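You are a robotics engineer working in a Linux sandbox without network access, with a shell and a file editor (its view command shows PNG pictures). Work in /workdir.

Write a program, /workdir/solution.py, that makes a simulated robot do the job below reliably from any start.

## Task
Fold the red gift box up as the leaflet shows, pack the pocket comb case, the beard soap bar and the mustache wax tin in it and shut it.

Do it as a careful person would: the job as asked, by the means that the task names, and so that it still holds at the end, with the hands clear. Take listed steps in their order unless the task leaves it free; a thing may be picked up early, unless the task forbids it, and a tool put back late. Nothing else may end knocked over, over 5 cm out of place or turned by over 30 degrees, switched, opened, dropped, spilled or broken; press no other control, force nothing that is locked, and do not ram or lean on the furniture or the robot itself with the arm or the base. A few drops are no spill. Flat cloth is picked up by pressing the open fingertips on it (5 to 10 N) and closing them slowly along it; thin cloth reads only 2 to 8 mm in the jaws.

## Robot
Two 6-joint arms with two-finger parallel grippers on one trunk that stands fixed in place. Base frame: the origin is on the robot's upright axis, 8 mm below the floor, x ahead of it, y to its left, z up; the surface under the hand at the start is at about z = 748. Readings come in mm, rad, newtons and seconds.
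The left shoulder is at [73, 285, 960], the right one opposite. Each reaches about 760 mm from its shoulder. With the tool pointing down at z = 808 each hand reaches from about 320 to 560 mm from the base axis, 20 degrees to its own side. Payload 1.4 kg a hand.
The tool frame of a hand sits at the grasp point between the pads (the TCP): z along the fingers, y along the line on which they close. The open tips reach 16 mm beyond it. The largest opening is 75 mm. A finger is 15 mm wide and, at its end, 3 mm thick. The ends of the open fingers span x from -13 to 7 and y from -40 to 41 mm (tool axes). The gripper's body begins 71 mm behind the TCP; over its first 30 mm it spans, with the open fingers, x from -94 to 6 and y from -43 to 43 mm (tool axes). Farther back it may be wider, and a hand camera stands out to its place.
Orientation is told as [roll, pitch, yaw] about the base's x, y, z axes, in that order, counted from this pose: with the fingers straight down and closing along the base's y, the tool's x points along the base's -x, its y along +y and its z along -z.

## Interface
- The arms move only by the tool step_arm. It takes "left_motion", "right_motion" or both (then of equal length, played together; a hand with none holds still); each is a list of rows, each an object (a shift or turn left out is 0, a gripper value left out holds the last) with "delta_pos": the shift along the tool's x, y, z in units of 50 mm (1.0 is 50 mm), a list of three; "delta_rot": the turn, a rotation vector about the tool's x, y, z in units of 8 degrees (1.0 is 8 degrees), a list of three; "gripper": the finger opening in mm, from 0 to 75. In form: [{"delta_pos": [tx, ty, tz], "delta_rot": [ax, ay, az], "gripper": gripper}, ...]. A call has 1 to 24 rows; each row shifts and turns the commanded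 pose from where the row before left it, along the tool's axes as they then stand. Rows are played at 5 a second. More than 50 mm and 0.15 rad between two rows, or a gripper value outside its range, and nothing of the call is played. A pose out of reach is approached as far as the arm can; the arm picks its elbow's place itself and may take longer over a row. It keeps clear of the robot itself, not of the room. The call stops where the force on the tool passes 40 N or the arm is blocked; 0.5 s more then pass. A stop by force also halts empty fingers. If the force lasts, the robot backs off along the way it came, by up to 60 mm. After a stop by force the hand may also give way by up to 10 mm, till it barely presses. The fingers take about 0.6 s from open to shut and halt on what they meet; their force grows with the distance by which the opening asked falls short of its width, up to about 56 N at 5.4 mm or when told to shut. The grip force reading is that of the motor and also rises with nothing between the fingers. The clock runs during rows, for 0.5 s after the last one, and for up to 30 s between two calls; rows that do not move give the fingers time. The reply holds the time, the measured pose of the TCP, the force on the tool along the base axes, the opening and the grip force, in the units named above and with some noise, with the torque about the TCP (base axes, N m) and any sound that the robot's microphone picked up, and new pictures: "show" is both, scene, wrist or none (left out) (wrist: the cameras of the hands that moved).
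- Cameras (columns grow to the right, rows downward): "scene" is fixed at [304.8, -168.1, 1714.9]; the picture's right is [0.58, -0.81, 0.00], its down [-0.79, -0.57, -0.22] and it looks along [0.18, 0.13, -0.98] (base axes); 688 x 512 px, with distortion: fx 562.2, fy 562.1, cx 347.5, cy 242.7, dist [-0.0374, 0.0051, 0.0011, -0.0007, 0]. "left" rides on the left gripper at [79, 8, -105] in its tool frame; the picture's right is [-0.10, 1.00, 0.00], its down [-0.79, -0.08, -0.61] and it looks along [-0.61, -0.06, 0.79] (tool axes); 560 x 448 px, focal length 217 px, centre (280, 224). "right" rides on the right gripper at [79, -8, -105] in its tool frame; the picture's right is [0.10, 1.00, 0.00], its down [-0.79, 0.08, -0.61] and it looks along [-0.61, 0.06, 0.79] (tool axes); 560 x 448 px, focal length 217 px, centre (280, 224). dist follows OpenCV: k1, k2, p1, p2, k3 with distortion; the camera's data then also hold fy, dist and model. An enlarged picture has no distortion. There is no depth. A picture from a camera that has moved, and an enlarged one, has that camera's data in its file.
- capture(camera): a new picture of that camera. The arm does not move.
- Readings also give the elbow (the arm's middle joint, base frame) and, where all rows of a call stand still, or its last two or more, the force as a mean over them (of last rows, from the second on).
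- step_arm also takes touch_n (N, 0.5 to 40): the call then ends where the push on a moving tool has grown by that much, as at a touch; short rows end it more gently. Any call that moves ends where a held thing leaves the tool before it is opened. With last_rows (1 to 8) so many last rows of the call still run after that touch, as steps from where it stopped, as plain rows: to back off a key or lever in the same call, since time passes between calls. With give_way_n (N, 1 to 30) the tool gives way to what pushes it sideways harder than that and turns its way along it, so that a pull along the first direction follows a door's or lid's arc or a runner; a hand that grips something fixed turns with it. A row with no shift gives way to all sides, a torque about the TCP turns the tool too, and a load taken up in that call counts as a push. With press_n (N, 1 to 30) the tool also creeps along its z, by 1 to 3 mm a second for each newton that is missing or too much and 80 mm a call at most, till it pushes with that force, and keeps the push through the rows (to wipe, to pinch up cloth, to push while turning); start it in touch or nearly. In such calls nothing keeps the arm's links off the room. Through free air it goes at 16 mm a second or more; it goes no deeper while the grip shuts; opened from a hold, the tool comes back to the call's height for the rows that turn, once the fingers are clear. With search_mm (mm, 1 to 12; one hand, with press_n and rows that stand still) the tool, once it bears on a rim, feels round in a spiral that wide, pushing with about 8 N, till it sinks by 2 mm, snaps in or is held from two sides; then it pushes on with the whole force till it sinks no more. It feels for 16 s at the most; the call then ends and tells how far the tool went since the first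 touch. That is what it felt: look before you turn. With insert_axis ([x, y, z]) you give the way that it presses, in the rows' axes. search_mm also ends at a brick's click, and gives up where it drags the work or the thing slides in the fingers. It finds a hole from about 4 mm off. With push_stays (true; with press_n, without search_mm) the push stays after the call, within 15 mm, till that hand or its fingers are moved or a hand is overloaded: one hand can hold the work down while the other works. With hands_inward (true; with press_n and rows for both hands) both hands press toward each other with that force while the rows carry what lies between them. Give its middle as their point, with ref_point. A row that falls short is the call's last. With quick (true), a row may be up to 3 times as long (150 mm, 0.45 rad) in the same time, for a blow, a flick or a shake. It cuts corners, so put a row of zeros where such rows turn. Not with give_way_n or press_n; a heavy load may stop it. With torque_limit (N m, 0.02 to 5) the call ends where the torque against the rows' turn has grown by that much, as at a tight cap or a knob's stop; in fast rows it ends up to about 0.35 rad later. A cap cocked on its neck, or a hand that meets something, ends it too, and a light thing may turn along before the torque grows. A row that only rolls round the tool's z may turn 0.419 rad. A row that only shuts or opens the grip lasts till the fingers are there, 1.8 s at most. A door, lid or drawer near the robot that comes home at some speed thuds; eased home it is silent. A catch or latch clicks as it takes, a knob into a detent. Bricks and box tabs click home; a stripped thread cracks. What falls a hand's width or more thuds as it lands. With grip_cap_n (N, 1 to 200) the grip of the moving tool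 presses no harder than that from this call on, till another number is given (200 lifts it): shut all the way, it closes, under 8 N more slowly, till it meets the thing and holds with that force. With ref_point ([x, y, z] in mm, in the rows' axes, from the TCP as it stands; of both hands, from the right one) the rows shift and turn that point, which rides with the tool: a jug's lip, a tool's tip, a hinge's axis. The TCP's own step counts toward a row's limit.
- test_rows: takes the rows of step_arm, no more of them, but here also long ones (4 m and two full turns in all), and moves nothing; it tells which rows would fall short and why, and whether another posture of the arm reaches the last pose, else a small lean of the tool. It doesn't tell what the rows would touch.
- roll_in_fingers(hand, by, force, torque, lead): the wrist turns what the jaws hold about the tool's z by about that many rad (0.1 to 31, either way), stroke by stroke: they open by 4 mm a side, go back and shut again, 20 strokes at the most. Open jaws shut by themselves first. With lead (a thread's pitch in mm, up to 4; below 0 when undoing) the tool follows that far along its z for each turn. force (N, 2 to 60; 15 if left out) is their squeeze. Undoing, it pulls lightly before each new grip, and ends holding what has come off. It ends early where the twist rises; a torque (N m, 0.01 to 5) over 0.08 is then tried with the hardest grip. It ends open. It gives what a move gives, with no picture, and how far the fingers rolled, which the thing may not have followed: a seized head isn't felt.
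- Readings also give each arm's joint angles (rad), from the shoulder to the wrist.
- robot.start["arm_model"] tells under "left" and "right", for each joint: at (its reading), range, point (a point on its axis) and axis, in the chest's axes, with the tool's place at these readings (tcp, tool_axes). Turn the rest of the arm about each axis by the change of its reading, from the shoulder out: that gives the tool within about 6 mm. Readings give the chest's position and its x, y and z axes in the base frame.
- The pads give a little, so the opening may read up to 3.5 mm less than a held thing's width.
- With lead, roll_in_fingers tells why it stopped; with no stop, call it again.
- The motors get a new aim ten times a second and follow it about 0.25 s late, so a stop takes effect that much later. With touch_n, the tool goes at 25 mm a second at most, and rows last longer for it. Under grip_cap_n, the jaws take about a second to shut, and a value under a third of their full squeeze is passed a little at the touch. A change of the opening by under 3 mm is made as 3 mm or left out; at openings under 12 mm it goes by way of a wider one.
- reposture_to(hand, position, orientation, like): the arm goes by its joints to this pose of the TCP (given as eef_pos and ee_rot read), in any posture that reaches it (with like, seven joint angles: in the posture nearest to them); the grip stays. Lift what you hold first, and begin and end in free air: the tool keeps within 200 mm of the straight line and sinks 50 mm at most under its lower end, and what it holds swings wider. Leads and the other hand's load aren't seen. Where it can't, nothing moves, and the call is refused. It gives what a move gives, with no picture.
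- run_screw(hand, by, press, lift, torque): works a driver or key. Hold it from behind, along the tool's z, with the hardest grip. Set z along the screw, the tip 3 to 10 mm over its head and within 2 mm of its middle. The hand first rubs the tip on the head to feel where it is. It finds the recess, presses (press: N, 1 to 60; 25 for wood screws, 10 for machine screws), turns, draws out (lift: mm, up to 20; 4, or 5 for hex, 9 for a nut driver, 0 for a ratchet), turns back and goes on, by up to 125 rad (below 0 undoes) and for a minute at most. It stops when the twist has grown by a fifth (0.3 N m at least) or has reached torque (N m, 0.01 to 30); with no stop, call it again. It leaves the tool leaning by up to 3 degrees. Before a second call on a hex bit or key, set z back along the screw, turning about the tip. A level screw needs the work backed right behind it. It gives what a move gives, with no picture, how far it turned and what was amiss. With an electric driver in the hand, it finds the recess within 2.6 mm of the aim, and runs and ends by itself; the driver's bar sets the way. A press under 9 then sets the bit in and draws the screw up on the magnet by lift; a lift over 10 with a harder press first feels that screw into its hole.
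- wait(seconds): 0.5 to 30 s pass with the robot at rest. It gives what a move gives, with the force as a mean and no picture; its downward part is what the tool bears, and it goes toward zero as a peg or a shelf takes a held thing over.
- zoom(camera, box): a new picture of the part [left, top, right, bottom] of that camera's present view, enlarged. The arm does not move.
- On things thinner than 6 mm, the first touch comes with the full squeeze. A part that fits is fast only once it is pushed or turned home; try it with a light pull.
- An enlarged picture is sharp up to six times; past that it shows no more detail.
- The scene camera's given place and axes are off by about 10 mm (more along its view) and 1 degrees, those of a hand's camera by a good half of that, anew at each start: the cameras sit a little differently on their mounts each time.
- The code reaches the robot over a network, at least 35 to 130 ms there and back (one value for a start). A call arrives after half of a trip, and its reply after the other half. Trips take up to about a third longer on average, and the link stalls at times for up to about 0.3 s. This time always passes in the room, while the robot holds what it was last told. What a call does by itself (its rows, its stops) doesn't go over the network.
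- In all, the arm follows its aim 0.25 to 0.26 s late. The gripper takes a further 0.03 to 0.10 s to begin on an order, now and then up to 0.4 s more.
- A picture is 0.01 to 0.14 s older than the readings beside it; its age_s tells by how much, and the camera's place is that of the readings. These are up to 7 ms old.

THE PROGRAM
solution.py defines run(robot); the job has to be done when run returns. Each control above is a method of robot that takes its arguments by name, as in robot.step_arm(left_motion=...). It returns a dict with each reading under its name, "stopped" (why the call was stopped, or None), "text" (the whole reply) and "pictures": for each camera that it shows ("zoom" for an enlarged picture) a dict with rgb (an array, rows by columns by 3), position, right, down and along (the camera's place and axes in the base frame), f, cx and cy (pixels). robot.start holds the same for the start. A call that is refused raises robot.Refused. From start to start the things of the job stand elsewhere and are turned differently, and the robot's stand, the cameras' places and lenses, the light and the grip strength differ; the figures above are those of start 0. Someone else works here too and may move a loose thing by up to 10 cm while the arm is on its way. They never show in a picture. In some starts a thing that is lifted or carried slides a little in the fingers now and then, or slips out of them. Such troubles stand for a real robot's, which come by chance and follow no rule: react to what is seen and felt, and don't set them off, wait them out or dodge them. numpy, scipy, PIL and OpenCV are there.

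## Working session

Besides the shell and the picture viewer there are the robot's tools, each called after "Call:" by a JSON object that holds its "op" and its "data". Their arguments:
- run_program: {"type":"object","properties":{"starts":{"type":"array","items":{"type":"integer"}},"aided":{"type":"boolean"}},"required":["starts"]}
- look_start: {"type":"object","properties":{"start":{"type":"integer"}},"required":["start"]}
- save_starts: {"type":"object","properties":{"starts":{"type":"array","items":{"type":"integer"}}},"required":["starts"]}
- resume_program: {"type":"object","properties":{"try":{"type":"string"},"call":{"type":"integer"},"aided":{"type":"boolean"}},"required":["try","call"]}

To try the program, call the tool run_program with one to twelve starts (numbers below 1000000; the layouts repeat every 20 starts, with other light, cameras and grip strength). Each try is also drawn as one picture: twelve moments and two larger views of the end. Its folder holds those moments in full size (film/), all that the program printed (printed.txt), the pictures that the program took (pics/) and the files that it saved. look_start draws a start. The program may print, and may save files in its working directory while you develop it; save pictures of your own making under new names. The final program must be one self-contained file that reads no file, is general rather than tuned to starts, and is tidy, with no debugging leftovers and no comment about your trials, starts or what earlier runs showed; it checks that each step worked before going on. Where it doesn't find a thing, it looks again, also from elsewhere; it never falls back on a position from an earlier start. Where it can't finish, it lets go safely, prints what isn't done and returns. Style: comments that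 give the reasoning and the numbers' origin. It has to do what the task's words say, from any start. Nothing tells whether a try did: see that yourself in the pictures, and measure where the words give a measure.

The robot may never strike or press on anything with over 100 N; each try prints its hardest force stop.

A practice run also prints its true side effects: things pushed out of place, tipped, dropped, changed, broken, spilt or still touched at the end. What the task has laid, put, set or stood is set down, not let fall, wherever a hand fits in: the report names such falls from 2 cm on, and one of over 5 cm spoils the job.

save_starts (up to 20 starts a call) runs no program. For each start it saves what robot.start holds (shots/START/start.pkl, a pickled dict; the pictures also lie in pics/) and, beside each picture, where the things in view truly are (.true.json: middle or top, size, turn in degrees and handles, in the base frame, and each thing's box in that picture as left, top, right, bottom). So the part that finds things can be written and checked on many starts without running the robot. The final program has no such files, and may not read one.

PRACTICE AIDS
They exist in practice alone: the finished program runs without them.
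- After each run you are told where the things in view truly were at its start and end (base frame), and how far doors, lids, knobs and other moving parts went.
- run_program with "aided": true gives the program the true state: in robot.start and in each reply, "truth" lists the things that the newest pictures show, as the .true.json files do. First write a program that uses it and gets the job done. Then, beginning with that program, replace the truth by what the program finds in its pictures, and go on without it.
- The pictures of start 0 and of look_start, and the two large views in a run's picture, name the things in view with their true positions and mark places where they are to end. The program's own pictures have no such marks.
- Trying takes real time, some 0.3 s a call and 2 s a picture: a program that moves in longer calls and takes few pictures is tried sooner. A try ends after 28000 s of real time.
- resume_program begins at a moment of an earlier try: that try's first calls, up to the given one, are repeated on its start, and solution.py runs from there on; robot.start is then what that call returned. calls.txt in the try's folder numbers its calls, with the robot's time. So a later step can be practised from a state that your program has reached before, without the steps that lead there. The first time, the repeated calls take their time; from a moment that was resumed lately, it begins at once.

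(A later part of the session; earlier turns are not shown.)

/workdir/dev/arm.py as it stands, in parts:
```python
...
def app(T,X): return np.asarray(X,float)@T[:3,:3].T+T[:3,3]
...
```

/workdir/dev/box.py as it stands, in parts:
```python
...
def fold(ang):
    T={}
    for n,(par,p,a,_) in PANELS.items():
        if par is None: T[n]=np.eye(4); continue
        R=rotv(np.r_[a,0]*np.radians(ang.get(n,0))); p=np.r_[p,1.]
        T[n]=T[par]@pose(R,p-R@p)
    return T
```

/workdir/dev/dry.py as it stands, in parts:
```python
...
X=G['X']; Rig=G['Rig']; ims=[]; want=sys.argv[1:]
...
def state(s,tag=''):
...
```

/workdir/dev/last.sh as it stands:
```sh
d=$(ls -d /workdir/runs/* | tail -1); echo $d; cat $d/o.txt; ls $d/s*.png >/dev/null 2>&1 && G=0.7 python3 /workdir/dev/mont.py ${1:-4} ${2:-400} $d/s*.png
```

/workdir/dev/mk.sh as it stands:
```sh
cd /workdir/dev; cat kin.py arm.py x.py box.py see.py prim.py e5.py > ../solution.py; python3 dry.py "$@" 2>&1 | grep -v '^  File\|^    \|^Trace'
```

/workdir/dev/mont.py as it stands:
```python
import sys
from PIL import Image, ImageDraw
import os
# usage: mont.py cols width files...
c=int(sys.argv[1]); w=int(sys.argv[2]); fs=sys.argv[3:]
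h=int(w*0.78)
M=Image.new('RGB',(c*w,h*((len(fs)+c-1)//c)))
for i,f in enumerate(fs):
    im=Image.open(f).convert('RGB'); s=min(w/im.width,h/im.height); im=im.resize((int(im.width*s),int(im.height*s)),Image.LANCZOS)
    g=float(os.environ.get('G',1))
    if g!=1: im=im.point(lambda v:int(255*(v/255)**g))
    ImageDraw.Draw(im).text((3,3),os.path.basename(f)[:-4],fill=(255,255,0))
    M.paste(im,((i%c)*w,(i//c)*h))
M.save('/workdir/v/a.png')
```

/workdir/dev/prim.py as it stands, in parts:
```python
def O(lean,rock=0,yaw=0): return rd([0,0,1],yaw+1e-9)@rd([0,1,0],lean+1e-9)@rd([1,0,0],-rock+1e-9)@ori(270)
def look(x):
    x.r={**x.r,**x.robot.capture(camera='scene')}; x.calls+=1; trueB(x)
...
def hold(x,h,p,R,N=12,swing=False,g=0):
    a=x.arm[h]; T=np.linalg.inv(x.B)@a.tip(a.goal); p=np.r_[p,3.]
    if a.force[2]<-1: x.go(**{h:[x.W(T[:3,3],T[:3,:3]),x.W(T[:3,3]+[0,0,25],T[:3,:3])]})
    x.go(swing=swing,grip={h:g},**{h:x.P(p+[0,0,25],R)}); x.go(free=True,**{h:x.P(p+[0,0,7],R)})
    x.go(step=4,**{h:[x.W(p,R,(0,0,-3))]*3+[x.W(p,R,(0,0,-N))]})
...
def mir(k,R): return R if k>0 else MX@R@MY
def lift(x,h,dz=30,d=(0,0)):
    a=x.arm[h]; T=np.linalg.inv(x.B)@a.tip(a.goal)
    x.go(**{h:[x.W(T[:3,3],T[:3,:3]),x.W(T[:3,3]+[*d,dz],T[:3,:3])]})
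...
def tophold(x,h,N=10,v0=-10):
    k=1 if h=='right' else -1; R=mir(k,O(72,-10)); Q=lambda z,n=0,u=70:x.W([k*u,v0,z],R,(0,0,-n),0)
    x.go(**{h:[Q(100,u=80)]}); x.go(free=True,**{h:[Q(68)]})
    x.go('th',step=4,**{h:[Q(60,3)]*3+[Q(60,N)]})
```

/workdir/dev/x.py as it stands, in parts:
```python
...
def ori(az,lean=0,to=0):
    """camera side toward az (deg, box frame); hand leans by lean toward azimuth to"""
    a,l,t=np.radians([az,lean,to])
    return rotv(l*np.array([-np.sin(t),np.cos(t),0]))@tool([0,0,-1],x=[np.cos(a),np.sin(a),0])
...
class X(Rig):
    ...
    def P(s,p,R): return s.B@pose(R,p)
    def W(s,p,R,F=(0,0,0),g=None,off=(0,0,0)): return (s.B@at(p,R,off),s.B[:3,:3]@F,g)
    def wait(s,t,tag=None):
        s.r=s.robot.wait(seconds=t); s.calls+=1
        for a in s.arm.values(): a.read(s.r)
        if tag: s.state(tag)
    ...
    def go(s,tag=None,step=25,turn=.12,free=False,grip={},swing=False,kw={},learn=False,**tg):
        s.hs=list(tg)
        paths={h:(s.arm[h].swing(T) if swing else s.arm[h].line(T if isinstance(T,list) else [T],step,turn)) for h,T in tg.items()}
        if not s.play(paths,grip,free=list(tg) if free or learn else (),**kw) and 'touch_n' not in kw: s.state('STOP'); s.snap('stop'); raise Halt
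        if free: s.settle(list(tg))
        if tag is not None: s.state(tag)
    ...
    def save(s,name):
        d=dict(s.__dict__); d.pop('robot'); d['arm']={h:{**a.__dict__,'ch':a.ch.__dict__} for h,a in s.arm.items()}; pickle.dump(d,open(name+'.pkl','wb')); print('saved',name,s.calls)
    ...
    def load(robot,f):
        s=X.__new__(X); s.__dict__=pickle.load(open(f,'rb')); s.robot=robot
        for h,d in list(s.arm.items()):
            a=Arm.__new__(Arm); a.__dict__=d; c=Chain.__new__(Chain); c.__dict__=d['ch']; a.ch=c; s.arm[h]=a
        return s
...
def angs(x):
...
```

Call:
{"op": "resume_program", "data": {"try": "071_start2", "call": 222, "aided": true}}

```text
start 2: the program crashed; ended at 553 s after 89 calls; force stops 1, the hardest at 40 N; side effects: gift box is still touched; gift box left inner is still touched; picture: runs/072_start2/film.png
truly, at the start (base frame, mm): red gift box middle [294.0, -11.0, 740.0], turned -96.0 degrees; pocket comb case middle [451.0, -274.0, 747.0], turned 103.0 degrees; red gift box inside top [298.0, -12.0, 741.0], turned -96.0 degrees; beard soap bar middle [376.0, -442.0, 749.0], turned -41.0 degrees; mustache wax tin middle [416.0, 338.0, 748.0], turned 178.0 degrees; red gift box front wall middle [210.0, -2.0, 740.0], turned to 0.0 degrees (shut 90.0, open 0.0); red gift box left outer wall middle [306.0, 106.0, 740.0], turned to -0.0 degrees (shut 90.0, open 0.0); red gift box left front ear middle [223.0, 107.0, 740.0], turned to -0.0 degrees (shut 90.0, open 0.0); red gift box left wall top middle [310.0, 137.0, 740.0], turned to 0.0 degrees (shut 90.0, open 0.0); red gift box right wall top middle [279.0, -159.0, 740.0], turned to 0.0 degrees (shut 90.0, open 0.0); red gift box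 right inner wall middle [276.0, -190.0, 740.0], turned to 0.0 degrees (shut 90.0, open 0.0); red gift box back wall middle [379.0, -20.0, 740.0], turned to -0.0 degrees (shut 90.0, open 0.0); red gift box right outer wall middle [282.0, -128.0, 740.0], turned to -0.0 degrees (shut 90.0, open 0.0); red gift box left back ear middle [389.0, 90.0, 740.0], turned to 0.0 degrees (shut 90.0, open 0.0); red gift box left inner wall middle [313.0, 167.0, 740.0], turned to 0.0 degrees (shut 90.0, open 0.0); red gift box right back ear middle [366.0, -130.0, 740.0], turned to 0.0 degrees (shut 90.0, open 0.0)
truly, at the end (base frame, mm): red gift box middle [389.0, -2.0, 740.0], turned -92.0 degrees; pocket comb case middle [451.0, -274.0, 747.0], turned 103.0 degrees; red gift box inside top [393.0, -2.0, 741.0], turned -92.0 degrees; beard soap bar middle [376.0, -442.0, 749.0], turned -41.0 degrees; mustache wax tin middle [416.0, 338.0, 748.0], turned 178.0 degrees; red gift box right inner wall middle [383.0, -181.0, 741.0], turned to 0.2 degrees (shut 90.0, open 0.0); red gift box left front ear middle [359.0, 86.0, 769.0], turned to 89.4 degrees (shut 90.0, open 0.0); red gift box right wall top middle [384.0, -150.0, 740.0], turned to 0.1 degrees (shut 90.0, open 0.0); red gift box left back ear middle [425.0, 84.0, 769.0], turned to 88.3 degrees (shut 90.0, open 0.0); red gift box left outer wall middle [392.0, 109.0, 759.0], turned to 39.9 degrees (shut 90.0, open 0.0); red gift box front wall middle [332.0, 0.0, 769.0], turned to 88.1 degrees (shut 90.0, open 0.0); red gift box right outer wall middle [385.0, -119.0, 740.0], turned to 0.0 degrees (shut 90.0, open 0.0); red gift box left inner wall middle [392.0, 109.0, 798.0], turned to 76.4 degrees (shut 90.0,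 open 0.0); red gift box back wall middle [447.0, -3.0, 769.0], turned to 86.2 degrees (shut 90.0, open 0.0); red gift box left wall top middle [393.0, 132.0, 780.0], turned to 29.1 degrees (shut 90.0, open 0.0); red gift box right front ear middle [354.0, -85.0, 769.0], turned to 92.6 degrees (shut 90.0, open 0.0)
truly, parts that move: red gift box front wall turns from 90 (shut) to 0 (open) degrees: 0 at the start, 0 to 91.8 on the way, 88.1 at the end; red gift box left outer wall turns from 90 (shut) to 0 (open) degrees: -0 at the start, -0 to 90.4 on the way, 39.9 at the end; red gift box left front ear turns from 90 (shut) to 0 (open) degrees: -0 at the start, -14.8 to 156.7 on the way, 89.4 at the end; red gift box left wall top turns from 90 (shut) to 0 (open) degrees: 0 at the start, -1 to 55.3 on the way, 29.1 at the end; red gift box right wall top turns from 90 (shut) to 0 (open) degrees: 0 at the start, -0.3 to 14.2 on the way, 0.1 at the end; red gift box right inner wall turns from 90 (shut) to 0 (open) degrees: 0 at the start, 0 to 14.8 on the way, 0.2 at the end; red gift box back wall turns from 90 (shut) to 0 (open) degrees: -0 at the start, -0 to 86.9 on the way, 86.2 at the end; red gift box right outer wall turns from 90 (shut) to 0 (open) degrees: -0 at the start, -0.6 to 1.5 on the way, 0 at the end
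Traceback (most recent call last):
  File "solution.py", line 604, in run
    sidepops(x,'right'); side2(x,'right'); lift(x,'left',85); tophold(x,'left'); look(x); x.save('b'); side2(x,'right',first=False); x.save('c'); x.snap('c')
    ~~~~~~~~^^^^^^^^^^^
  File "solution.py", line 592, in sidepops
    pop(x,h,h+' inner wall',(k*206.8,-15),nu,k,58,N=4,ws=(20,40,60,80),again=True,rock=-32)
    ~~~^^^^^^^^^^^^^^^^^^^^^^^^^^^^^^^^^^^^^^^^^^^^^^^^^^^^^^^^^^^^^^^^^^^^^^^^^^^^^^^^^^^^
  File "solution.py", line 432, in pop
    x.go(step=4,**{h:[Q(3,0,(0,0,-D))]*2+[Q(0,0,(-min(N,4)-.6*D,0,-D))]*2+[Q(0,0,(-N,0,-D))],h2:[HF(0)]*3+[HF(4)]*3+[HF(N)]}); note()
    ~~~~^^^^^^^^^^^^^^^^^^^^^^^^^^^^^^^^^^^^^^^^^^^^^^^^^^^^^^^^^^^^^^^^^^^^^^^^^^^^^^^^^^^^^^^^^^^^^^^^^^^^^^^^^^^^^^^^^^^^^
  File "solution.py", line 189, in go
    if not s.play(paths,grip,free=list(tg) if free or learn else (),**kw) and 'touch_n' not in kw: s.state('STOP'); s.snap('stop'); raise Halt
                                                                                                                                    ^^^^^^^^^^
<run_path>.Halt
```

```bash
cd /workdir; sh dev/last.sh 3 500 | cut -c1-175
```

```text
/workdir/runs/072_start2
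230  R[ 36.6 -11.5   2.8] g0 F[ 0 -1 13] box[0 0 1] y-89 t0 Lfe=92 Rbe=95 Rfe=93 Rlg=-2 bw=86 fw=88
239 held L[-152.2  -14.9   43.9] g50 F[ 0 -1  0] box[0 1 1] y-89 t0 Lbe=93 Lfe=92 Liw=2 Rbe=95 Rfe=93 bw=86 fw=88
left inner wall 6 | [ 0.5 -0. ] 0 [-11.5  34.7] 20 [ 8.3 26.6] 2
248 held L[-142.4  -17.    55.3] g50 F[-2 -2  1] box[0 1 1] y-89 t0 Lbe=93 Lfe=92 Liw=55 Lwt=18 Rbe=95 Rfe=93 bw=86 fw=88
left inner wall 4 | [ 2.5 -0.1] 2 [-39.8  50.9] 55 [10.2 26.7] 30
251 near L[-249.1    2.8   14.8] g69 F[-1  0  0] box[0 1 1] y-89 t0 Lfe=92 Liw=30 Lwt=6 Rbe=95 Rfe=93 Rlg=-2 bw=86 fw=88
253 up L[-81.   -5.5  61.4] g69 F[ 0 -1  2] box[0 1 1] y-89 t0 Lfe=92 Liw=63 Low=83 Lwt=17 Rbe=95 Rfe=93 bw=86 fw=88
259 rel L[-156.4   -4.6   55.1] g19 F[-1 -2  1] box[0 1 1] y-89 t0 Lbe=93 Lfe=92 Liw=35 Low=45 Lwt=7 Rbe=95 Rfe=93 bw=86 fw=88
271 up2 L[-91.9  -4.1  68.2] g19 F[-1  1  0] box[0 0 1] y-89 t0 Lfe=92 Liw=37 Low=90 Lwt=8 Rbe=95 Rfe=93 bw=86 fw=88
272 q L[-82.4  -3.1  48.9] g16 F[0 0 3] box[0 0 1] y-89 t0 Lfe=89 Liw=126 Low=88 Lwt=18 Rbe=95 Rfe=93 bw=86 fw=88
273 q L[-70.5  -4.2  22.4] g37 F[-1 -1  1] box[0 0 1] y-89 t0 Lfe=89 Liw=124 Low=88 Lwt=18 Rbe=95 Rfe=93 bw=86 fw=88
274 f L[-77.9  -4.   16.4] g24 F[-1 -2  2] box[0 0 1] y-89 t0 Lfe=90 Liw=137 Low=90 Lwt=24 Rbe=95 Rfe=93 bw=86 fw=88
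275 f L[-79.   -3.7  16.4] g20 F[-1  0  0] box[0 0 1] y-89 t0 Lfe=90 Liw=135 Low=90 Lwt=30 Rbe=95 Rfe=93 bw=86 fw=88
  !! 276 ['stopped in row 4 (left hand): the held thing left the tool; the commanded pose is now the measured one']
277 f L[-81.9  -2.9  17.1] g16 F[ 1 -1 -1] box[0 0 1] y-90 t0 Lfe=90 Liw=130 Low=90 Lwt=41 Rbe=95 Rfe=93 bw=86 fw=88
  !! 278 ['stopped in row 4 (left hand): the held thing left the tool; the commanded pose is now the measured one']
279 f L[-82.7  -2.5  17.8] g10 F[ 0  1 -1] box[ 0 -2  2] y-92 t0 Lfe=90 Liw=127 Low=90 Lwt=50 Rbe=95 Rfe=93 bw=86 fw=88
280 sq L[-84.3  -1.7  17.5] g6 F[1 1 0] box[ 0 -2  2] y-92 t0 Lfe=90 Liw=126 Low=90 Lwt=54 Rbe=95 Rfe=93 bw=86 fw=88
281 c2 L[-84.5  -1.8  18.2] g6 F[1 2 0] box[ 0 -2  3] y-92 t0 Lfe=90 Liw=125 Low=90 Lwt=54 Rbe=95 Rfe=93 bw=86 fw=88
282 dn L[-83.9  -2.6  16.2] g6 F[-1 -1  5] box[ 0 -2  1] y-92 t0 Lfe=90 Liw=125 Low=90 Lwt=55 Rbe=95 Rfe=93 bw=86 fw=88
283 dn L[-84.2  -2.2  15.5] g6 F[-1 -1  6] box[ 0 -2  1] y-92 t0 Lfe=90 Liw=124 Low=90 Lwt=55 Rbe=95 Rfe=93 bw=86 fw=88
284 dn L[-83.8  -2.   13.3] g6 F[-1 -1  7] box[ 0 -2  1] y-92 t0 Lfe=90 Liw=124 Low=90 Lwt=55 Rbe=95 Rfe=93 bw=86 fw=88
285 open L[-84.7  -2.   13.4] g20 F[ 0  0 -1] box[ 0 -2  1] y-92 t0 Lfe=90 Liw=124 Low=90 Lwt=48 Rbe=95 Rfe=93 bw=86 fw=88
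286 up L[-78.8  -5.2  86. ] g20 F[ 0  0 -2] box[ 0 -2  9] y-92 t4 Lfe=89 Liw=100 Low=85 Lwt=30 Rbe=94 Rfe=93 bw=87 fw=88
saved a 287
303 held R[175.1 -12.5  36.1] g50 F[6 0 1] box[0 0 1] y-92 t0 Lfe=89 Liw=77 Low=40 Lwt=29 Rbe=94 Rfe=93 Riw=15 Rwt=14 bw=86 fw=88
right inner wall 6 | [1.3 0.8] 0 [-7.2 31.4] 15 [ 8.7 22. ] 0
  !! 310 ['stopped in row 3 (right hand): the force on the tool passed its limit at 40 N (the readings are from after the stop); the commanded pose is now the measured one']
310 STOP R[188.8 -12.3   8. ] g50 F[-2 -2  5] L[-36.2  -9.6   4.7] g0 F[-1  0  0] box[1 1 1] y-92 t0 Lfe=89 Liw=76 Low=40 Lwt=29 Rbe=94 Rfe=93 bw=86 fw=88
```

```bash
cd /workdir/dev
cat > e5.py <<'E'
def run(robot):
    x=X.load(robot,'/workdir/runs/056_start2/b.pkl'); h='right'; k=1; rock=-33; v0=-5; S=dict(show='wrist'); d=17; G=19
    def push(o,t,i,F=(0,0),back=0):
        x.ang.update({h+' outer':o,h+' top':t,h+' inner':i}); I=fold(x.ang)[h+' inner']; R=mir(k,O(np.interp(o+t+i,[32,100,140,180],[8,25,35,45]),rock))
        return x.W(app(I,[k*(151+d),v0,-2])+[k*back,0,0],R,(-k*F[0],0,-F[1]),G,(0,k*(G/2+1.5),-1))
    x.go(free=True,**{h:[push(48,8,31,back=8)]})
    x.go('up2',step=6,kw=S,**{h:[push(o,*[np.interp(o,[48,90],c) for c in ((8,14),(31,40))],(.5,.2)) for o in (48,60,70,80,87)]})
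    for f in (1,2,3,4,5):
        x.go('f%d'%f,step=3,kw=S,**{h:[push(90,18,55,(f,2.5))]*5})
    x.go('rel',step=3,kw=S,**{h:[push(88,18,55,(0,1))]*5})
E
sh mk.sh | grep WARN
```

```text
(no output)
```

Call:
{"op": "resume_program", "data": {"try": "056_start2", "call": 226, "aided": true}}

```text
start 2: the program ran to its end; ended at 424 s after 9 calls; force stops 0; side effects: gift box is still touched; gift box right inner is still touched; picture: runs/073_start2/film.png
truly, at the start (base frame, mm): red gift box middle [294.0, -11.0, 740.0], turned -96.0 degrees; pocket comb case middle [451.0, -274.0, 747.0], turned 103.0 degrees; red gift box inside top [298.0, -12.0, 741.0], turned -96.0 degrees; beard soap bar middle [376.0, -442.0, 749.0], turned -41.0 degrees; mustache wax tin middle [416.0, 338.0, 748.0], turned 178.0 degrees; red gift box front wall middle [210.0, -2.0, 740.0], turned to 0.0 degrees (shut 90.0, open 0.0); red gift box left outer wall middle [306.0, 106.0, 740.0], turned to -0.0 degrees (shut 90.0, open 0.0); red gift box left front ear middle [223.0, 107.0, 740.0], turned to -0.0 degrees (shut 90.0, open 0.0); red gift box left wall top middle [310.0, 137.0, 740.0], turned to 0.0 degrees (shut 90.0, open 0.0); red gift box right wall top middle [279.0, -159.0, 740.0], turned to 0.0 degrees (shut 90.0, open 0.0); red gift box right inner wall middle [276.0, -190.0, 740.0], turned to 0.0 degrees (shut 90.0, open 0.0); red gift box back wall middle [379.0, -20.0, 740.0], turned to -0.0 degrees (shut 90.0, open 0.0); red gift box right outer wall middle [282.0, -128.0, 740.0], turned to -0.0 degrees (shut 90.0, open 0.0); red gift box left back ear middle [389.0, 90.0, 740.0], turned to 0.0 degrees (shut 90.0, open 0.0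); red gift box left inner wall middle [313.0, 167.0, 740.0], turned to 0.0 degrees (shut 90.0, open 0.0); red gift box right back ear middle [366.0, -130.0, 740.0], turned to 0.0 degrees (shut 90.0, open 0.0)
truly, at the end (base frame, mm): red gift box middle [388.0, -2.0, 740.0], turned -89.0 degrees; pocket comb case middle [451.0, -274.0, 747.0], turned 103.0 degrees; red gift box inside top [392.0, -2.0, 741.0], turned -89.0 degrees; beard soap bar middle [376.0, -442.0, 749.0], turned -41.0 degrees; mustache wax tin middle [416.0, 338.0, 748.0], turned 178.0 degrees; red gift box right wall top middle [390.0, -89.0, 801.0], turned to 24.7 degrees (shut 90.0, open 0.0); red gift box right inner wall middle [389.0, -61.0, 812.0], turned to 45.2 degrees (shut 90.0, open 0.0); red gift box right outer wall middle [390.0, -90.0, 770.0], turned to 90.6 degrees (shut 90.0, open 0.0); red gift box right front ear middle [357.0, -86.0, 769.0], turned to 97.4 degrees (shut 90.0, open 0.0); red gift box front wall middle [331.0, -3.0, 769.0], turned to 87.5 degrees (shut 90.0, open 0.0); red gift box right back ear middle [423.0, -85.0, 769.0], turned to 95.7 degrees (shut 90.0, open 0.0); red gift box back wall middle [446.0, -1.0, 769.0], turned to 86.9 degrees (shut 90.0, open 0.0); red gift box left outer wall middle [387.0, 115.0, 740.0], turned to 0.0 degrees (shut 90.0, open 0.0); red gift box right lid wing middle [452.0, -103.0, 855.0], turned to -2.3 degrees (shut 90.0, open 0.0); red gift box left front ear middle [323.0, 106.0, 768.0], turned to -14.8 degrees (shut 90.0, open 0.0); red gift box left back ear middle [454.0, 107.0, 767.0], turned to -24.6 degrees (shut 90.0, open 0.0)
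truly, parts that move: red gift box front wall turns from 90 (shut) to 0 (open) degrees: 0 at the start, 0 to 87.8 on the way, 87.5 at the end; red gift box left outer wall turns from 90 (shut) to 0 (open) degrees: -0 at the start, -0 to -0 on the way, 0 at the end; red gift box left front ear turns from 90 (shut) to 0 (open) degrees: -0 at the start, -14.8 to -0 on the way, -14.8 at the end; red gift box left wall top turns from 90 (shut) to 0 (open) degrees: 0 at the start, 0 to 0 on the way, 0 at the end; red gift box right wall top turns from 90 (shut) to 0 (open) degrees: 0 at the start, 0 to 30.3 on the way, 24.7 at the end; red gift box right inner wall turns from 90 (shut) to 0 (open) degrees: 0 at the start, 0 to 52.2 on the way, 45.2 at the end; red gift box back wall turns from 90 (shut) to 0 (open) degrees: -0 at the start, -0 to 86.9 on the way, 86.9 at the end; red gift box right outer wall turns from 90 (shut) to 0 (open) degrees: -0 at the start, -0 to 90.8 on the way, 90.6 at the end
```

```bash
cd /workdir; sh dev/last.sh 3 500 | cut -c1-175
```

```text
/workdir/runs/073_start2
229 up2 R[91.6 -2.4 69.4] g19 F[1 0 2] box[0 0 1] y-89 t0 Lbe=-25 Lfe=-15 Rbe=95 Rfe=93 Riw=33 Rlg=-2 Row=90 Rwt=11 bw=87 fw=88
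230 f1 R[81.5 -4.2 62.4] g19 F[ 2 -1  4] box[0 0 1] y-89 t0 Lbe=-25 Lfe=-15 Rbe=95 Rfe=97 Riw=52 Rlg=-2 Row=91 Rwt=30 bw=87 fw=88
231 f2 R[81.4 -4.1 62.5] g19 F[ 3 -1  3] box[0 0 1] y-89 t0 Lbe=-25 Lfe=-15 Rbe=95 Rfe=97 Riw=52 Rlg=-2 Row=91 Rwt=30 bw=87 fw=88
232 f3 R[81.  -4.2 62.6] g19 F[ 3 -1  3] box[0 0 1] y-89 t0 Lbe=-25 Lfe=-15 Rbe=95 Rfe=97 Riw=52 Rlg=-2 Row=91 Rwt=30 bw=87 fw=88
233 f4 R[80.7 -4.2 63. ] g19 F[4 0 2] box[0 0 1] y-89 t0 Lbe=-25 Lfe=-15 Rbe=95 Rfe=97 Riw=52 Rlg=-2 Row=91 Rwt=30 bw=87 fw=88
234 f5 R[80.4 -4.2 63.1] g19 F[4 0 4] box[0 0 1] y-89 t0 Lbe=-25 Lfe=-15 Rbe=99 Rfe=102 Riw=51 Rlg=-2 Row=91 Rwt=30 bw=87 fw=88
235 rel R[84.5 -2.7 65.7] g19 F[0 0 1] box[0 0 1] y-89 t0 Lbe=-25 Lfe=-15 Rbe=96 Rfe=97 Riw=45 Rlg=-2 Row=91 Rwt=25 bw=87 fw=88
```

```bash
cd /workdir/dev; cat > e5.py <<'E'
def run(robot):
    x=X.load(robot,'/workdir/runs/056_start2/b.pkl'); h='right'; k=1; rock=-33; v0=-5; S=dict(show='wrist'); d=17; G=45
    def push(o,t,i,F=(0,0),back=0):
        x.ang.update({h+' outer':o,h+' top':t,h+' inner':i}); I=fold(x.ang)[h+' inner']; R=mir(k,O(np.interp(o+t+i,[32,100,140,180,225],[8,25,35,30,10]),rock))
        return x.W(app(I,[k*(151+d),v0,-1])+[k*back,0,0],R,(-k*F[0],0,-F[1]),G,(0,k*(G/2+1.5),-1))
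    x.go(free=True,**{h:[push(48,8,31,back=8)]})
    x.go('up2',step=6,kw=S,**{h:[push(o,8,33,(.5,.2)) for o in (48,60,70,80,87)]})
    for t,i in ((18,45),(30,45),(50,45),(70,45),(90,45),(105,45)):
        x.go('f%d'%t,step=2,kw=S,**{h:[push(90,t,i,(np.interp(t,[50,90],[3,1]),3))]*3})
    x.wait(5,'w')
    x.go('rel',step=3,kw=S,**{h:[push(88,60,35,(.5,0))]*3})
E
sh mk.sh | grep WARN
```

```text
(no output)
```

Call:
{"op": "resume_program", "data": {"try": "056_start2", "call": 226, "aided": true}}

```text
start 2: the program ran to its end; ended at 431 s after 11 calls; force stops 0; side effects: gift box is still touched; gift box right inner is still touched; picture: runs/074_start2/film.png
truly, at the start (base frame, mm): red gift box middle [294.0, -11.0, 740.0], turned -96.0 degrees; pocket comb case middle [451.0, -274.0, 747.0], turned 103.0 degrees; red gift box inside top [298.0, -12.0, 741.0], turned -96.0 degrees; beard soap bar middle [376.0, -442.0, 749.0], turned -41.0 degrees; mustache wax tin middle [416.0, 338.0, 748.0], turned 178.0 degrees; red gift box front wall middle [210.0, -2.0, 740.0], turned to 0.0 degrees (shut 90.0, open 0.0); red gift box left outer wall middle [306.0, 106.0, 740.0], turned to -0.0 degrees (shut 90.0, open 0.0); red gift box left front ear middle [223.0, 107.0, 740.0], turned to -0.0 degrees (shut 90.0, open 0.0); red gift box left wall top middle [310.0, 137.0, 740.0], turned to 0.0 degrees (shut 90.0, open 0.0); red gift box right wall top middle [279.0, -159.0, 740.0], turned to 0.0 degrees (shut 90.0, open 0.0); red gift box right inner wall middle [276.0, -190.0, 740.0], turned to 0.0 degrees (shut 90.0, open 0.0); red gift box back wall middle [379.0, -20.0, 740.0], turned to -0.0 degrees (shut 90.0, open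 0.0); red gift box right outer wall middle [282.0, -128.0, 740.0], turned to -0.0 degrees (shut 90.0, open 0.0); red gift box left back ear middle [389.0, 90.0, 740.0], turned to 0.0 degrees (shut 90.0, open 0.0); red gift box left inner wall middle [313.0, 167.0, 740.0], turned to 0.0 degrees (shut 90.0, open 0.0); red gift box right back ear middle [366.0, -130.0, 740.0], turned to 0.0 degrees (shut 90.0, open 0.0)
truly, at the end (base frame, mm): red gift box middle [388.0, -2.0, 740.0], turned -89.0 degrees; pocket comb case middle [451.0, -274.0, 747.0], turned 103.0 degrees; red gift box inside top [392.0, -2.0, 741.0], turned -89.0 degrees; beard soap bar middle [376.0, -442.0, 749.0], turned -41.0 degrees; mustache wax tin middle [416.0, 338.0, 748.0], turned 178.0 degrees; red gift box right inner wall middle [390.0, -84.0, 798.0], turned to 95.8 degrees (shut 90.0, open 0.0); red gift box right wall top middle [390.0, -113.0, 797.0], turned to 17.1 degrees (shut 90.0, open 0.0); red gift box right outer wall middle [390.0, -102.0, 767.0], turned to 68.0 degrees (shut 90.0, open 0.0); red gift box right front ear middle [357.0, -89.0, 769.0], turned to 89.0 degrees (shut 90.0, open 0.0); red gift box right back ear middle [423.0, -88.0, 769.0], turned to 88.3 degrees (shut 90.0, open 0.0); red gift box front wall middle [331.0, -3.0, 769.0], turned to 87.7 degrees (shut 90.0, open 0.0); red gift box back wall middle [446.0, -1.0, 769.0], turned to 86.9 degrees (shut 90.0, open 0.0); red gift box left outer wall middle [387.0, 115.0, 740.0], turned to 0.0 degrees (shut 90.0, open 0.0); red gift box left front ear middle [323.0, 106.0, 768.0], turned to -14.8 degrees (shut 90.0, open 0.0); red gift box right lid wing middle [452.0, -103.0, 855.0], turned to -2.3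 degrees (shut 90.0, open 0.0); red gift box left back ear middle [454.0, 107.0, 767.0], turned to -24.6 degrees (shut 90.0, open 0.0)
truly, parts that move: red gift box front wall turns from 90 (shut) to 0 (open) degrees: 0 at the start, 0 to 87.8 on the way, 87.7 at the end; red gift box left outer wall turns from 90 (shut) to 0 (open) degrees: -0 at the start, -0 to -0 on the way, 0 at the end; red gift box left front ear turns from 90 (shut) to 0 (open) degrees: -0 at the start, -14.8 to -0 on the way, -14.8 at the end; red gift box left wall top turns from 90 (shut) to 0 (open) degrees: 0 at the start, 0 to 0 on the way, 0 at the end; red gift box right wall top turns from 90 (shut) to 0 (open) degrees: 0 at the start, 0 to 27.3 on the way, 17.1 at the end; red gift box right inner wall turns from 90 (shut) to 0 (open) degrees: 0 at the start, 0 to 119.8 on the way, 95.8 at the end; red gift box back wall turns from 90 (shut) to 0 (open) degrees: -0 at the start, -0 to 86.9 on the way, 86.9 at the end; red gift box right outer wall turns from 90 (shut) to 0 (open) degrees: -0 at the start, -0 to 90.6 on the way, 68 at the end
```

```bash
cd /workdir; sh dev/last.sh 3 500 | cut -c1-175
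```

```text
/workdir/runs/074_start2
229 up2 R[102.4  -0.9  65.8] g45 F[1 0 2] box[0 0 1] y-89 t0 Lbe=-25 Lfe=-15 Rbe=95 Rfe=93 Riw=30 Rlg=-2 Row=90 Rwt=8 bw=87 fw=88
230 f18 R[90.7 -3.7 58.8] g45 F[2 0 2] box[0 0 1] y-89 t0 Lbe=-25 Lfe=-15 Rbe=95 Rfe=96 Riw=55 Rlg=-2 Row=91 Rwt=22 bw=87 fw=88
231 f30 R[85.9 -5.8 56.9] g45 F[2 0 2] box[0 0 1] y-89 t0 Lbe=-25 Lfe=-15 Rbe=95 Rfe=96 Riw=60 Rlg=-2 Row=91 Rwt=26 bw=87 fw=88
232 f50 R[77.7 -9.1 51.3] g45 F[ 1 -2  2] box[0 0 1] y-89 t0 Lbe=-25 Lfe=-15 Rbe=95 Rfe=94 Riw=72 Rlg=-2 Row=90 Rwt=27 bw=87 fw=88
233 f70 R[82.  -9.2 45.7] g45 F[ 1 -1  2] box[0 0 1] y-89 t0 Lbe=-25 Lfe=-15 Rbe=95 Rfe=93 Riw=91 Rlg=-2 Row=90 Rwt=27 bw=87 fw=88
234 f90 R[89.2 -9.6 40.6] g45 F[ 0 -1  1] box[0 0 1] y-89 t0 Lbe=-25 Lfe=-15 Rbe=91 Rfe=91 Riw=112 Rlg=-2 Row=87 Rwt=27 bw=87 fw=88
235 f105 R[90.4 -9.8 37. ] g45 F[-1  0  1] box[0 0 1] y-89 t0 Lbe=-25 Lfe=-15 Rbe=89 Rfe=89 Riw=120 Rlg=-2 Row=88 Rwt=26 bw=87 fw=88
236 w R[90.4 -9.8 37. ] g45 F[ 0 -1  1] box[0 0 1] y-89 t0 Lbe=-25 Lfe=-15 Rbe=89 Rfe=89 Riw=120 Rlg=-2 Row=88 Rwt=25 bw=87 fw=88
237 rel R[87.  -3.1 53.1] g45 F[0 1 0] box[0 0 1] y-89 t0 Lbe=-25 Lfe=-15 Rbe=88 Rfe=89 Riw=96 Rlg=-2 Row=68 Rwt=17 bw=87 fw=88
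```

```bash
cd /workdir/dev; cat >> prim.py <<'E'
def roll(x,h,rock=-33,v0=-5,lam=-3,caps=(6,9,12)):
    k=1 if h=='right' else -1; S=dict(show='wrist'); M=np.array([k,1,1.])
    def panel(o,t,i):
        x.ang.update({h+' outer':o,h+' top':t,h+' inner':i}); return fold(x.ang)[h+' inner']
    def push(o,t,i,d=36,g=66,f=1.,back=0):
        I=panel(o,t,i); R=mir(k,O(np.interp(o+t+i,[32,100,140],[8,25,35]),rock))
        return x.W(app(I,[k*(151+d),v0,-2])+[k*back,0,0],R,I[:3,2]*f*(back==0),g,np.array((0,g/2+1.5,-1))*[1,k,1])
    def pinch(t,i,d,r,F=(-.5,0),sq=0,o=89):
        I=panel(o,t,i); a=app(I,[k*(151+d),v0,0]); b=app(fold(x.ang)[h+' outer'],[k*(88.3+r),v0,0]); e=(b-a)*M
        return x.W((a+b)/2,mir(k,O(np.degrees(np.arctan2(-e[2],e[0])),rock)),(k*F[0],0,F[1]),np.clip(np.linalg.norm(e)-sq,0,75))
    def jaw(z,lam,g,F=(0,0),sq=0): return x.W([k*89.5,v0,z],mir(k,O(lam,rock)),(k*F[0],0,F[1]),g-sq,(0,-k*g/2,0))
    x.go(free=True,**{h:[push(48,8,31,back=10)]})
    x.go('up2',step=6,kw=S,**{h:[push(o,8,33) for o in (48,60,70,80,87)]+[push(89,18,50),push(89,20,70)]})
    x.go('q',step=3,turn=.05,kw={**S,'grip_cap_n':200},**{h:[pinch(20,i,d,r,(-.5,-1)) for i,d,r in ((85,38,32),(100,40,29),(115,43,25),(125,44,24))]})
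    x.go('f',step=3,turn=.05,kw=S,**{h:[jaw(22,lam,22)]})
    for g in (16,10): x.go('f',step=2,turn=.05,kw={**S,'grip_cap_n':18},**{h:[jaw(22,lam,g)]*3})
    x.go('sq',kw={**S,'grip_cap_n':18},**{h:[jaw(22,lam,6,sq=6)]*4+[jaw(22,0,6,sq=6)]*2}); x.save('b')
    for cap in caps:
        x.go('c%d'%cap,kw={**S,'grip_cap_n':cap},**{h:[jaw(22,0,6,sq=6)]*8})
        for f in (1,2,2.4): x.go('dn',step=3,kw=S,**{h:[jaw(14,0,6,(0,-f*cap),6)]*3})
        x.wait(10,'w')
        x.go('open',kw=S,**{h:[jaw(14,0,6,sq=6)]+[jaw(14,0,6,sq=-6)]*4+[jaw(22,0,6,sq=-6)]})
        if angs(x).get(h+' wall top',0)>80: break
    x.go('open',kw=S,**{h:[jaw(22,0,6,sq=-14)]*4}); x.go('up',**{h:[jaw(85,0,6,sq=-14)]})
E
cat > e5.py <<'E'
def run(robot):
    x=X.load(robot,'/workdir/runs/056_start2/b.pkl'); P=x.P
    lift(x,'left',75); x.go(left=P([-178,0,75],ori(180,40,180))); hold(x,'left',(-178,0),ori(180,40,180),12,False,70); look(x); x.save('a')
    roll(x,'right'); x.wait(10); look(x); x.state()
E
sh mk.sh | grep WARN
```

```text
(no output)
```

Call:
{"op": "resume_program", "data": {"try": "056_start2", "call": 226, "aided": true}}

```text
start 2: the program crashed; ended at 462 s after 28 calls; force stops 0; side effects: gift box right side is still touched; gift box right inner is still touched; gift box left inner is still touched; picture: runs/075_start2/film.png
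truly, at the start (base frame, mm): red gift box middle [294.0, -11.0, 740.0], turned -96.0 degrees; pocket comb case middle [451.0, -274.0, 747.0], turned 103.0 degrees; red gift box inside top [298.0, -12.0, 741.0], turned -96.0 degrees; beard soap bar middle [376.0, -442.0, 749.0], turned -41.0 degrees; mustache wax tin middle [416.0, 338.0, 748.0], turned 178.0 degrees; red gift box front wall middle [210.0, -2.0, 740.0], turned to 0.0 degrees (shut 90.0, open 0.0); red gift box left outer wall middle [306.0, 106.0, 740.0], turned to -0.0 degrees (shut 90.0, open 0.0); red gift box left front ear middle [223.0, 107.0, 740.0], turned to -0.0 degrees (shut 90.0, open 0.0); red gift box left wall top middle [310.0, 137.0, 740.0], turned to 0.0 degrees (shut 90.0, open 0.0); red gift box right wall top middle [279.0, -159.0, 740.0], turned to 0.0 degrees (shut 90.0, open 0.0); red gift box right inner wall middle [276.0, -190.0, 740.0], turned to 0.0 degrees (shut 90.0, open 0.0); red gift box back wall middle [379.0, -20.0, 740.0], turned to -0.0 degrees (shut 90.0, open 0.0); red gift box right outer wall middle [282.0, -128.0, 740.0], turned to -0.0 degrees (shut 90.0, open 0.0); red gift box left back ear middle [389.0, 90.0, 740.0], turned to 0.0 degrees (shut 90.0, open 0.0); red gift box left inner wall middle [313.0, 167.0, 740.0], turned to 0.0 degrees (shut 90.0, open 0.0); red gift box right back ear middle [366.0, -130.0, 740.0], turned to 0.0 degrees (shut 90.0, open 0.0)
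truly, at the end (base frame, mm): red gift box middle [388.0, -3.0, 740.0], turned -89.0 degrees; pocket comb case middle [451.0, -274.0, 747.0], turned 103.0 degrees; red gift box inside top [392.0, -3.0, 741.0], turned -89.0 degrees; beard soap bar middle [376.0, -442.0, 749.0], turned -41.0 degrees; red gift box right outer wall middle [389.0, -91.0, 770.0], turned to 90.4 degrees (shut 90.0, open 0.0); red gift box right inner wall middle [389.0, -87.0, 773.0], turned to 124.1 degrees (shut 90.0, open 0.0); red gift box right front ear middle [356.0, -89.0, 769.0], turned to 90.0 degrees (shut 90.0, open 0.0); red gift box left inner wall middle [386.0, 177.0, 740.0], turned to 0.1 degrees (shut 90.0, open 0.0); red gift box right wall top middle [389.0, -89.0, 800.0], turned to 55.5 degrees (shut 90.0, open 0.0); red gift box left wall top middle [386.0, 146.0, 740.0], turned to -0.1 degrees (shut 90.0, open 0.0); red gift box right back ear middle [421.0, -88.0, 769.0], turned to 90.0 degrees (shut 90.0, open 0.0); red gift box left outer wall middle [386.0, 115.0, 740.0], turned to -0.1 degrees (shut 90.0, open 0.0); red gift box front wall middle [330.0, -3.0, 769.0], turned to 87.8 degrees (shut 90.0, open 0.0); red gift box left front ear middle [323.0, 106.0, 768.0], turned to -14.7 degrees (shut 90.0, open 0.0); red gift box left back ear middle [454.0, 106.0, 767.0], turned to -24.6 degrees (shut 90.0, open 0.0); red gift box back wall middle [445.0, -2.0, 769.0], turned to 87.1 degrees (shut 90.0, open 0.0)
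truly, parts that move: red gift box front wall turns from 90 (shut) to 0 (open) degrees: 0 at the start, 0 to 87.8 on the way, 87.8 at the end; red gift box left outer wall turns from 90 (shut) to 0 (open) degrees: -0 at the start, -5.5 to 1.2 on the way, -0.1 at the end; red gift box left front ear turns from 90 (shut) to 0 (open) degrees: -0 at the start, -14.8 to -0 on the way, -14.7 at the end; red gift box left wall top turns from 90 (shut) to 0 (open) degrees: 0 at the start, -0.2 to 2.5 on the way, -0.1 at the end; red gift box right wall top turns from 90 (shut) to 0 (open) degrees: 0 at the start, 0 to 56 on the way, 55.5 at the end; red gift box right inner wall turns from 90 (shut) to 0 (open) degrees: 0 at the start, 0 to 138.2 on the way, 124.1 at the end; red gift box back wall turns from 90 (shut) to 0 (open) degrees: -0 at the start, -0 to 87.1 on the way, 87.1 at the end; red gift box right outer wall turns from 90 (shut) to 0 (open) degrees: -0 at the start, -0 to 90.5 on the way, 90.4 at the end
Traceback (most recent call last):
  File "solution.py", line 624, in run
    roll(x,'right'); x.wait(10); look(x); x.state()
    ~~~~^^^^^^^^^^^
  File "solution.py", line 616, in roll
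    for f in (1,2,2.4): x.go('dn',step=3,kw=S,**{h:[jaw(14,0,6,(0,-f*cap),6)]*3})
                        ~~~~^^^^^^^^^^^^^^^^^^^^^^^^^^^^^^^^^^^^^^^^^^^^^^^^^^^^^
  File "solution.py", line 189, in go
    if not s.play(paths,grip,free=list(tg) if free or learn else (),**kw) and 'touch_n' not in kw: s.state('STOP'); s.snap('stop'); raise Halt
                                                                                                                                    ^^^^^^^^^^
<run_path>.Halt
```

```bash
cd /workdir; sh dev/last.sh 3 500 | sed 's/Lbe=-25 Lfe=-15//' | cut -c1-175
```

```text
/workdir/runs/075_start2
saved a 234
238 up2 R[79.6 -3.7 47.4] g66 F[0 0 1] box[0 0 1] y-89 t0  Rbe=95 Rfe=93 Riw=70 Rlg=-2 Row=90 Rwt=22 bw=87 fw=88
239 q R[75.1 -3.6 27.6] g28 F[ 1 -1  2] box[0 0 1] y-89 t0 Lfe=-15 Rbe=93 Rfe=93 Riw=129 Rlg=-2 Row=90 Rwt=19 bw=87 fw=88
240 f R[79.  -3.5 23.9] g21 F[ 0 -1  2] box[0 0 1] y-89 t0  Rbe=90 Rfe=90 Riw=138 Row=90 Rwt=22 bw=87 fw=88
241 f R[80.5 -3.3 24.1] g17 F[1 1 0] box[0 0 1] y-89 t0  Rbe=90 Rfe=90 Riw=134 Row=90 Rwt=31 bw=87 fw=88
  !! 242 ['stopped in row 5 (right hand): the held thing left the tool; the commanded pose is now the measured one']
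243 f R[83.9 -2.9 23.8] g10 F[0 1 1] box[0 0 1] y-89 t0  Rbe=90 Rfe=90 Riw=128 Row=90 Rwt=47 bw=87 fw=88
244 sq R[85.  -2.9 23.8] g6 F[0 1 0] box[0 0 2] y-89 t0  Rbe=90 Rfe=90 Riw=126 Rlg=-2 Row=90 Rwt=53 bw=87 fw=88
saved b 244
245 c6 R[85.3 -2.8 23.7] g6 F[ 0  0 -1] box[0 0 2] y-89 t0  Rbe=90 Rfe=90 Riw=125 Rlg=-2 Row=90 Rwt=54 bw=87 fw=88
246 dn R[84.3 -4.  19.2] g6 F[ 1 -2 11] box[0 0 1] y-89 t0  Rbe=90 Rfe=90 Riw=124 Row=90 Rwt=55 bw=87 fw=88
247 dn R[83.9 -6.1 13. ] g6 F[ 0  1 12] box[0 0 1] y-89 t0  Rbe=90 Rfe=90 Riw=124 Row=90 Rwt=55 bw=87 fw=88
248 dn R[83.9 -7.8  9.8] g6 F[-2  2 11] box[0 0 2] y-89 t0  Rbe=90 Rfe=90 Riw=124 Row=90 Rwt=56 bw=87 fw=88
249 w R[84.  -8.2  8.7] g6 F[-1  1 10] box[1 0 2] y-89 t0  Rbe=90 Rfe=90 Riw=124 Row=90 Rwt=56 bw=87 fw=88
250 open R[83.7 -4.2 21.3] g12 F[-1  0 -2] box[0 0 6] y-89 t2  Rbe=90 Rfe=90 Riw=125 Row=90 Rwt=49 bw=87 fw=88
251 c9 R[85.3 -4.5 21.1] g6 F[0 0 0] box[0 0 8] y-89 t0  Liw=3 Low=-6 Lwt=2 Rbe=90 Rfe=90 Riw=125 Row=90 Rwt=54 bw=87 fw=88
252 dn R[83.8 -8.9 10.9] g6 F[ 0 -1  8] box[ 1 -1  1] y-89 t0  Rbe=90 Rfe=90 Riw=125 Row=90 Rwt=55 bw=87 fw=88
  !! 253 ["right hand out of reach, approached as far as the arm can: row 3 (row 3: the arm would meet the robot's body; short by 5.0 mm and 0.017 rad)"]
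253 STOP R[ 84.7 -11.1   8.1] g6 F[ 0  1 16] box[ 1 -1  1] y-89 t0  Rbe=90 Rfe=90 Riw=124 Row=90 Rwt=55 bw=87 fw=88
```

```bash
cd /workdir/dev
cat > e5.py <<'E'
def run(robot):
    x=X.load(robot,'/workdir/runs/075_start2/a.pkl'); h='right'; k=1; rock=-33; v0=-5; S=dict(show='wrist'); d=12; G=45
    def push(o,t,i,F=(0,0),back=0):
        x.ang.update({h+' outer':o,h+' top':t,h+' inner':i}); I=fold(x.ang)[h+' inner']; R=mir(k,O(np.interp(o+t+i,[80,190,235],[32,32,15]),rock))
        return x.W(app(I,[k*(151+d),v0,-2])+[k*back,0,0],R,(-k*F[0],0,-F[1]),G,(6,k*(G/2+1.5),-1))
    x.go(free=True,**{h:[push(48,8,31,back=8)]})
    x.go('up2',step=6,kw=S,**{h:[push(o,8,33,(.5,.2)) for o in (48,60,70,80,87)]})
    for t,i in ((18,45),(30,45),(50,45),(70,45),(90,45),(105,45)):
        x.go('f%d'%t,step=2,kw=S,**{h:[push(90,t,i,(np.interp(t,[50,90],[3,1.5]),3.5))]*3})
    x.wait(5,'w')
    x.go('rel',step=3,kw=S,**{h:[push(88,60,35,(.5,0))]*3})
E
sh mk.sh | grep WARN
```

```text
(no output)
```

Call:
{"op": "resume_program", "data": {"try": "075_start2", "call": 234, "aided": true}}

```text
start 2: the program ran to its end; ended at 438 s after 10 calls; force stops 0; side effects: gift box right inner is still touched; gift box left inner is still touched; picture: runs/076_start2/film.png
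truly, at the start (base frame, mm): red gift box middle [294.0, -11.0, 740.0], turned -96.0 degrees; pocket comb case middle [451.0, -274.0, 747.0], turned 103.0 degrees; red gift box inside top [298.0, -12.0, 741.0], turned -96.0 degrees; beard soap bar middle [376.0, -442.0, 749.0], turned -41.0 degrees; mustache wax tin middle [416.0, 338.0, 748.0], turned 178.0 degrees; red gift box front wall middle [210.0, -2.0, 740.0], turned to 0.0 degrees (shut 90.0, open 0.0); red gift box left outer wall middle [306.0, 106.0, 740.0], turned to -0.0 degrees (shut 90.0, open 0.0); red gift box left front ear middle [223.0, 107.0, 740.0], turned to -0.0 degrees (shut 90.0, open 0.0); red gift box left wall top middle [310.0, 137.0, 740.0], turned to 0.0 degrees (shut 90.0, open 0.0); red gift box right wall top middle [279.0, -159.0, 740.0], turned to 0.0 degrees (shut 90.0, open 0.0); red gift box right inner wall middle [276.0, -190.0, 740.0], turned to 0.0 degrees (shut 90.0, open 0.0); red gift box back wall middle [379.0, -20.0, 740.0], turned to -0.0 degrees (shut 90.0, open 0.0); red gift box right outer wall middle [282.0, -128.0, 740.0], turned to -0.0 degrees (shut 90.0, open 0.0); red gift box left back ear middle [389.0, 90.0, 740.0], turned to 0.0 degrees (shut 90.0, open 0.0); red gift box left inner wall middle [313.0, 167.0, 740.0], turned to 0.0 degrees (shut 90.0, open 0.0); red gift box right back ear middle [366.0, -130.0, 740.0], turned to 0.0 degrees (shut 90.0, open 0.0)
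truly, at the end (base frame, mm): red gift box middle [389.0, -2.0, 740.0], turned -89.0 degrees; pocket comb case middle [451.0, -274.0, 747.0], turned 103.0 degrees; red gift box inside top [393.0, -2.0, 741.0], turned -89.0 degrees; beard soap bar middle [376.0, -442.0, 749.0], turned -41.0 degrees; mustache wax tin middle [416.0, 338.0, 748.0], turned 178.0 degrees; red gift box right wall top middle [390.0, -102.0, 799.0], turned to 37.2 degrees (shut 90.0, open 0.0); red gift box left inner wall middle [386.0, 177.0, 740.0], turned to 0.2 degrees (shut 90.0, open 0.0); red gift box right inner wall middle [390.0, -73.0, 803.0], turned to 62.2 degrees (shut 90.0, open 0.0); red gift box right outer wall middle [390.0, -97.0, 769.0], turned to 77.3 degrees (shut 90.0, open 0.0); red gift box right front ear middle [357.0, -88.0, 769.0], turned to 92.8 degrees (shut 90.0, open 0.0); red gift box left wall top middle [386.0, 146.0, 740.0], turned to -0.2 degrees (shut 90.0, open 0.0); red gift box right back ear middle [423.0, -86.0, 769.0], turned to 94.7 degrees (shut 90.0, open 0.0); red gift box left outer wall middle [387.0, 115.0, 740.0], turned to -0.0 degrees (shut 90.0, open 0.0); red gift box right lid wing middle [452.0, -103.0, 855.0], turned to -2.3 degrees (shut 90.0, open 0.0); red gift box left front ear middle [323.0, 106.0, 768.0], turned to -14.8 degrees (shut 90.0, open 0.0); red gift box left back ear middle [455.0, 107.0, 767.0], turned to -24.6 degrees (shut 90.0, open 0.0)
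truly, parts that move: red gift box front wall turns from 90 (shut) to 0 (open) degrees: 0 at the start, 0 to 87.8 on the way, 87.7 at the end; red gift box left outer wall turns from 90 (shut) to 0 (open) degrees: -0 at the start, -0 to -0 on the way, -0 at the end; red gift box left front ear turns from 90 (shut) to 0 (open) degrees: -0 at the start, -14.8 to -0 on the way, -14.8 at the end; red gift box left wall top turns from 90 (shut) to 0 (open) degrees: 0 at the start, -0.2 to 0 on the way, -0.2 at the end; red gift box right wall top turns from 90 (shut) to 0 (open) degrees: 0 at the start, 0 to 50.1 on the way, 37.2 at the end; red gift box right inner wall turns from 90 (shut) to 0 (open) degrees: 0 at the start, 0 to 79.5 on the way, 62.2 at the end; red gift box back wall turns from 90 (shut) to 0 (open) degrees: -0 at the start, -0 to 86.9 on the way, 86.9 at the end; red gift box right outer wall turns from 90 (shut) to 0 (open) degrees: -0 at the start, -0 to 90.6 on the way, 77.3 at the end
```

```bash
cd /workdir; sh dev/last.sh 3 500 | sed 's/Lbe=-25 Lfe=-15//' | cut -c1-175
```

```text
/workdir/runs/076_start2
236 up2 R[108.5   0.6  63.4] g45 F[ 1 -1  0] box[0 0 1] y-89 t0  Rbe=95 Rfe=93 Riw=30 Rlg=-2 Row=88 Rwt=8 bw=87 fw=88
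237 f18 R[99.1 -0.3 58.7] g45 F[ 3 -1  3] box[0 0 1] y-89 t0  Rbe=95 Rfe=95 Riw=47 Rlg=-2 Row=91 Rwt=19 bw=87 fw=88
238 f30 R[96.8 -0.1 57.1] g45 F[3 1 4] box[0 0 1] y-89 t0  Rbe=95 Rfe=96 Riw=52 Rlg=-2 Row=91 Rwt=28 bw=87 fw=88
239 f50 R[86.9 -1.8 54.1] g45 F[0 0 2] box[0 0 1] y-89 t0  Rbe=95 Rfe=96 Riw=57 Rlg=-2 Row=91 Rwt=35 bw=87 fw=88
240 f70 R[87.2 -1.6 51.5] g45 F[ 1 -1  1] box[0 0 1] y-89 t0 Lfe=-15 Rbe=95 Rfe=96 Riw=64 Rlg=-2 Row=91 Rwt=39 bw=87 fw=88
241 f90 R[89.  -2.  49.1] g45 F[0 1 2] box[0 0 1] y-89 t0 Lfe=-15 Rbe=95 Rfe=96 Riw=73 Rlg=-2 Row=91 Rwt=45 bw=87 fw=88
242 f105 R[90.3 -2.  46.2] g45 F[ 0 -1  2] box[0 0 1] y-89 t0  Rbe=95 Rfe=93 Riw=80 Rlg=-2 Row=90 Rwt=50 bw=87 fw=88
243 w R[90.3 -2.  46.2] g45 F[1 0 2] box[0 0 1] y-89 t0  Rbe=95 Rfe=93 Riw=80 Rlg=-2 Row=90 Rwt=50 bw=87 fw=88
244 rel R[91.1 -0.5 56.4] g45 F[-1  0  2] box[0 0 1] y-89 t0  Rbe=95 Rfe=93 Riw=62 Rlg=-2 Row=77 Rwt=37 bw=87 fw=88
```

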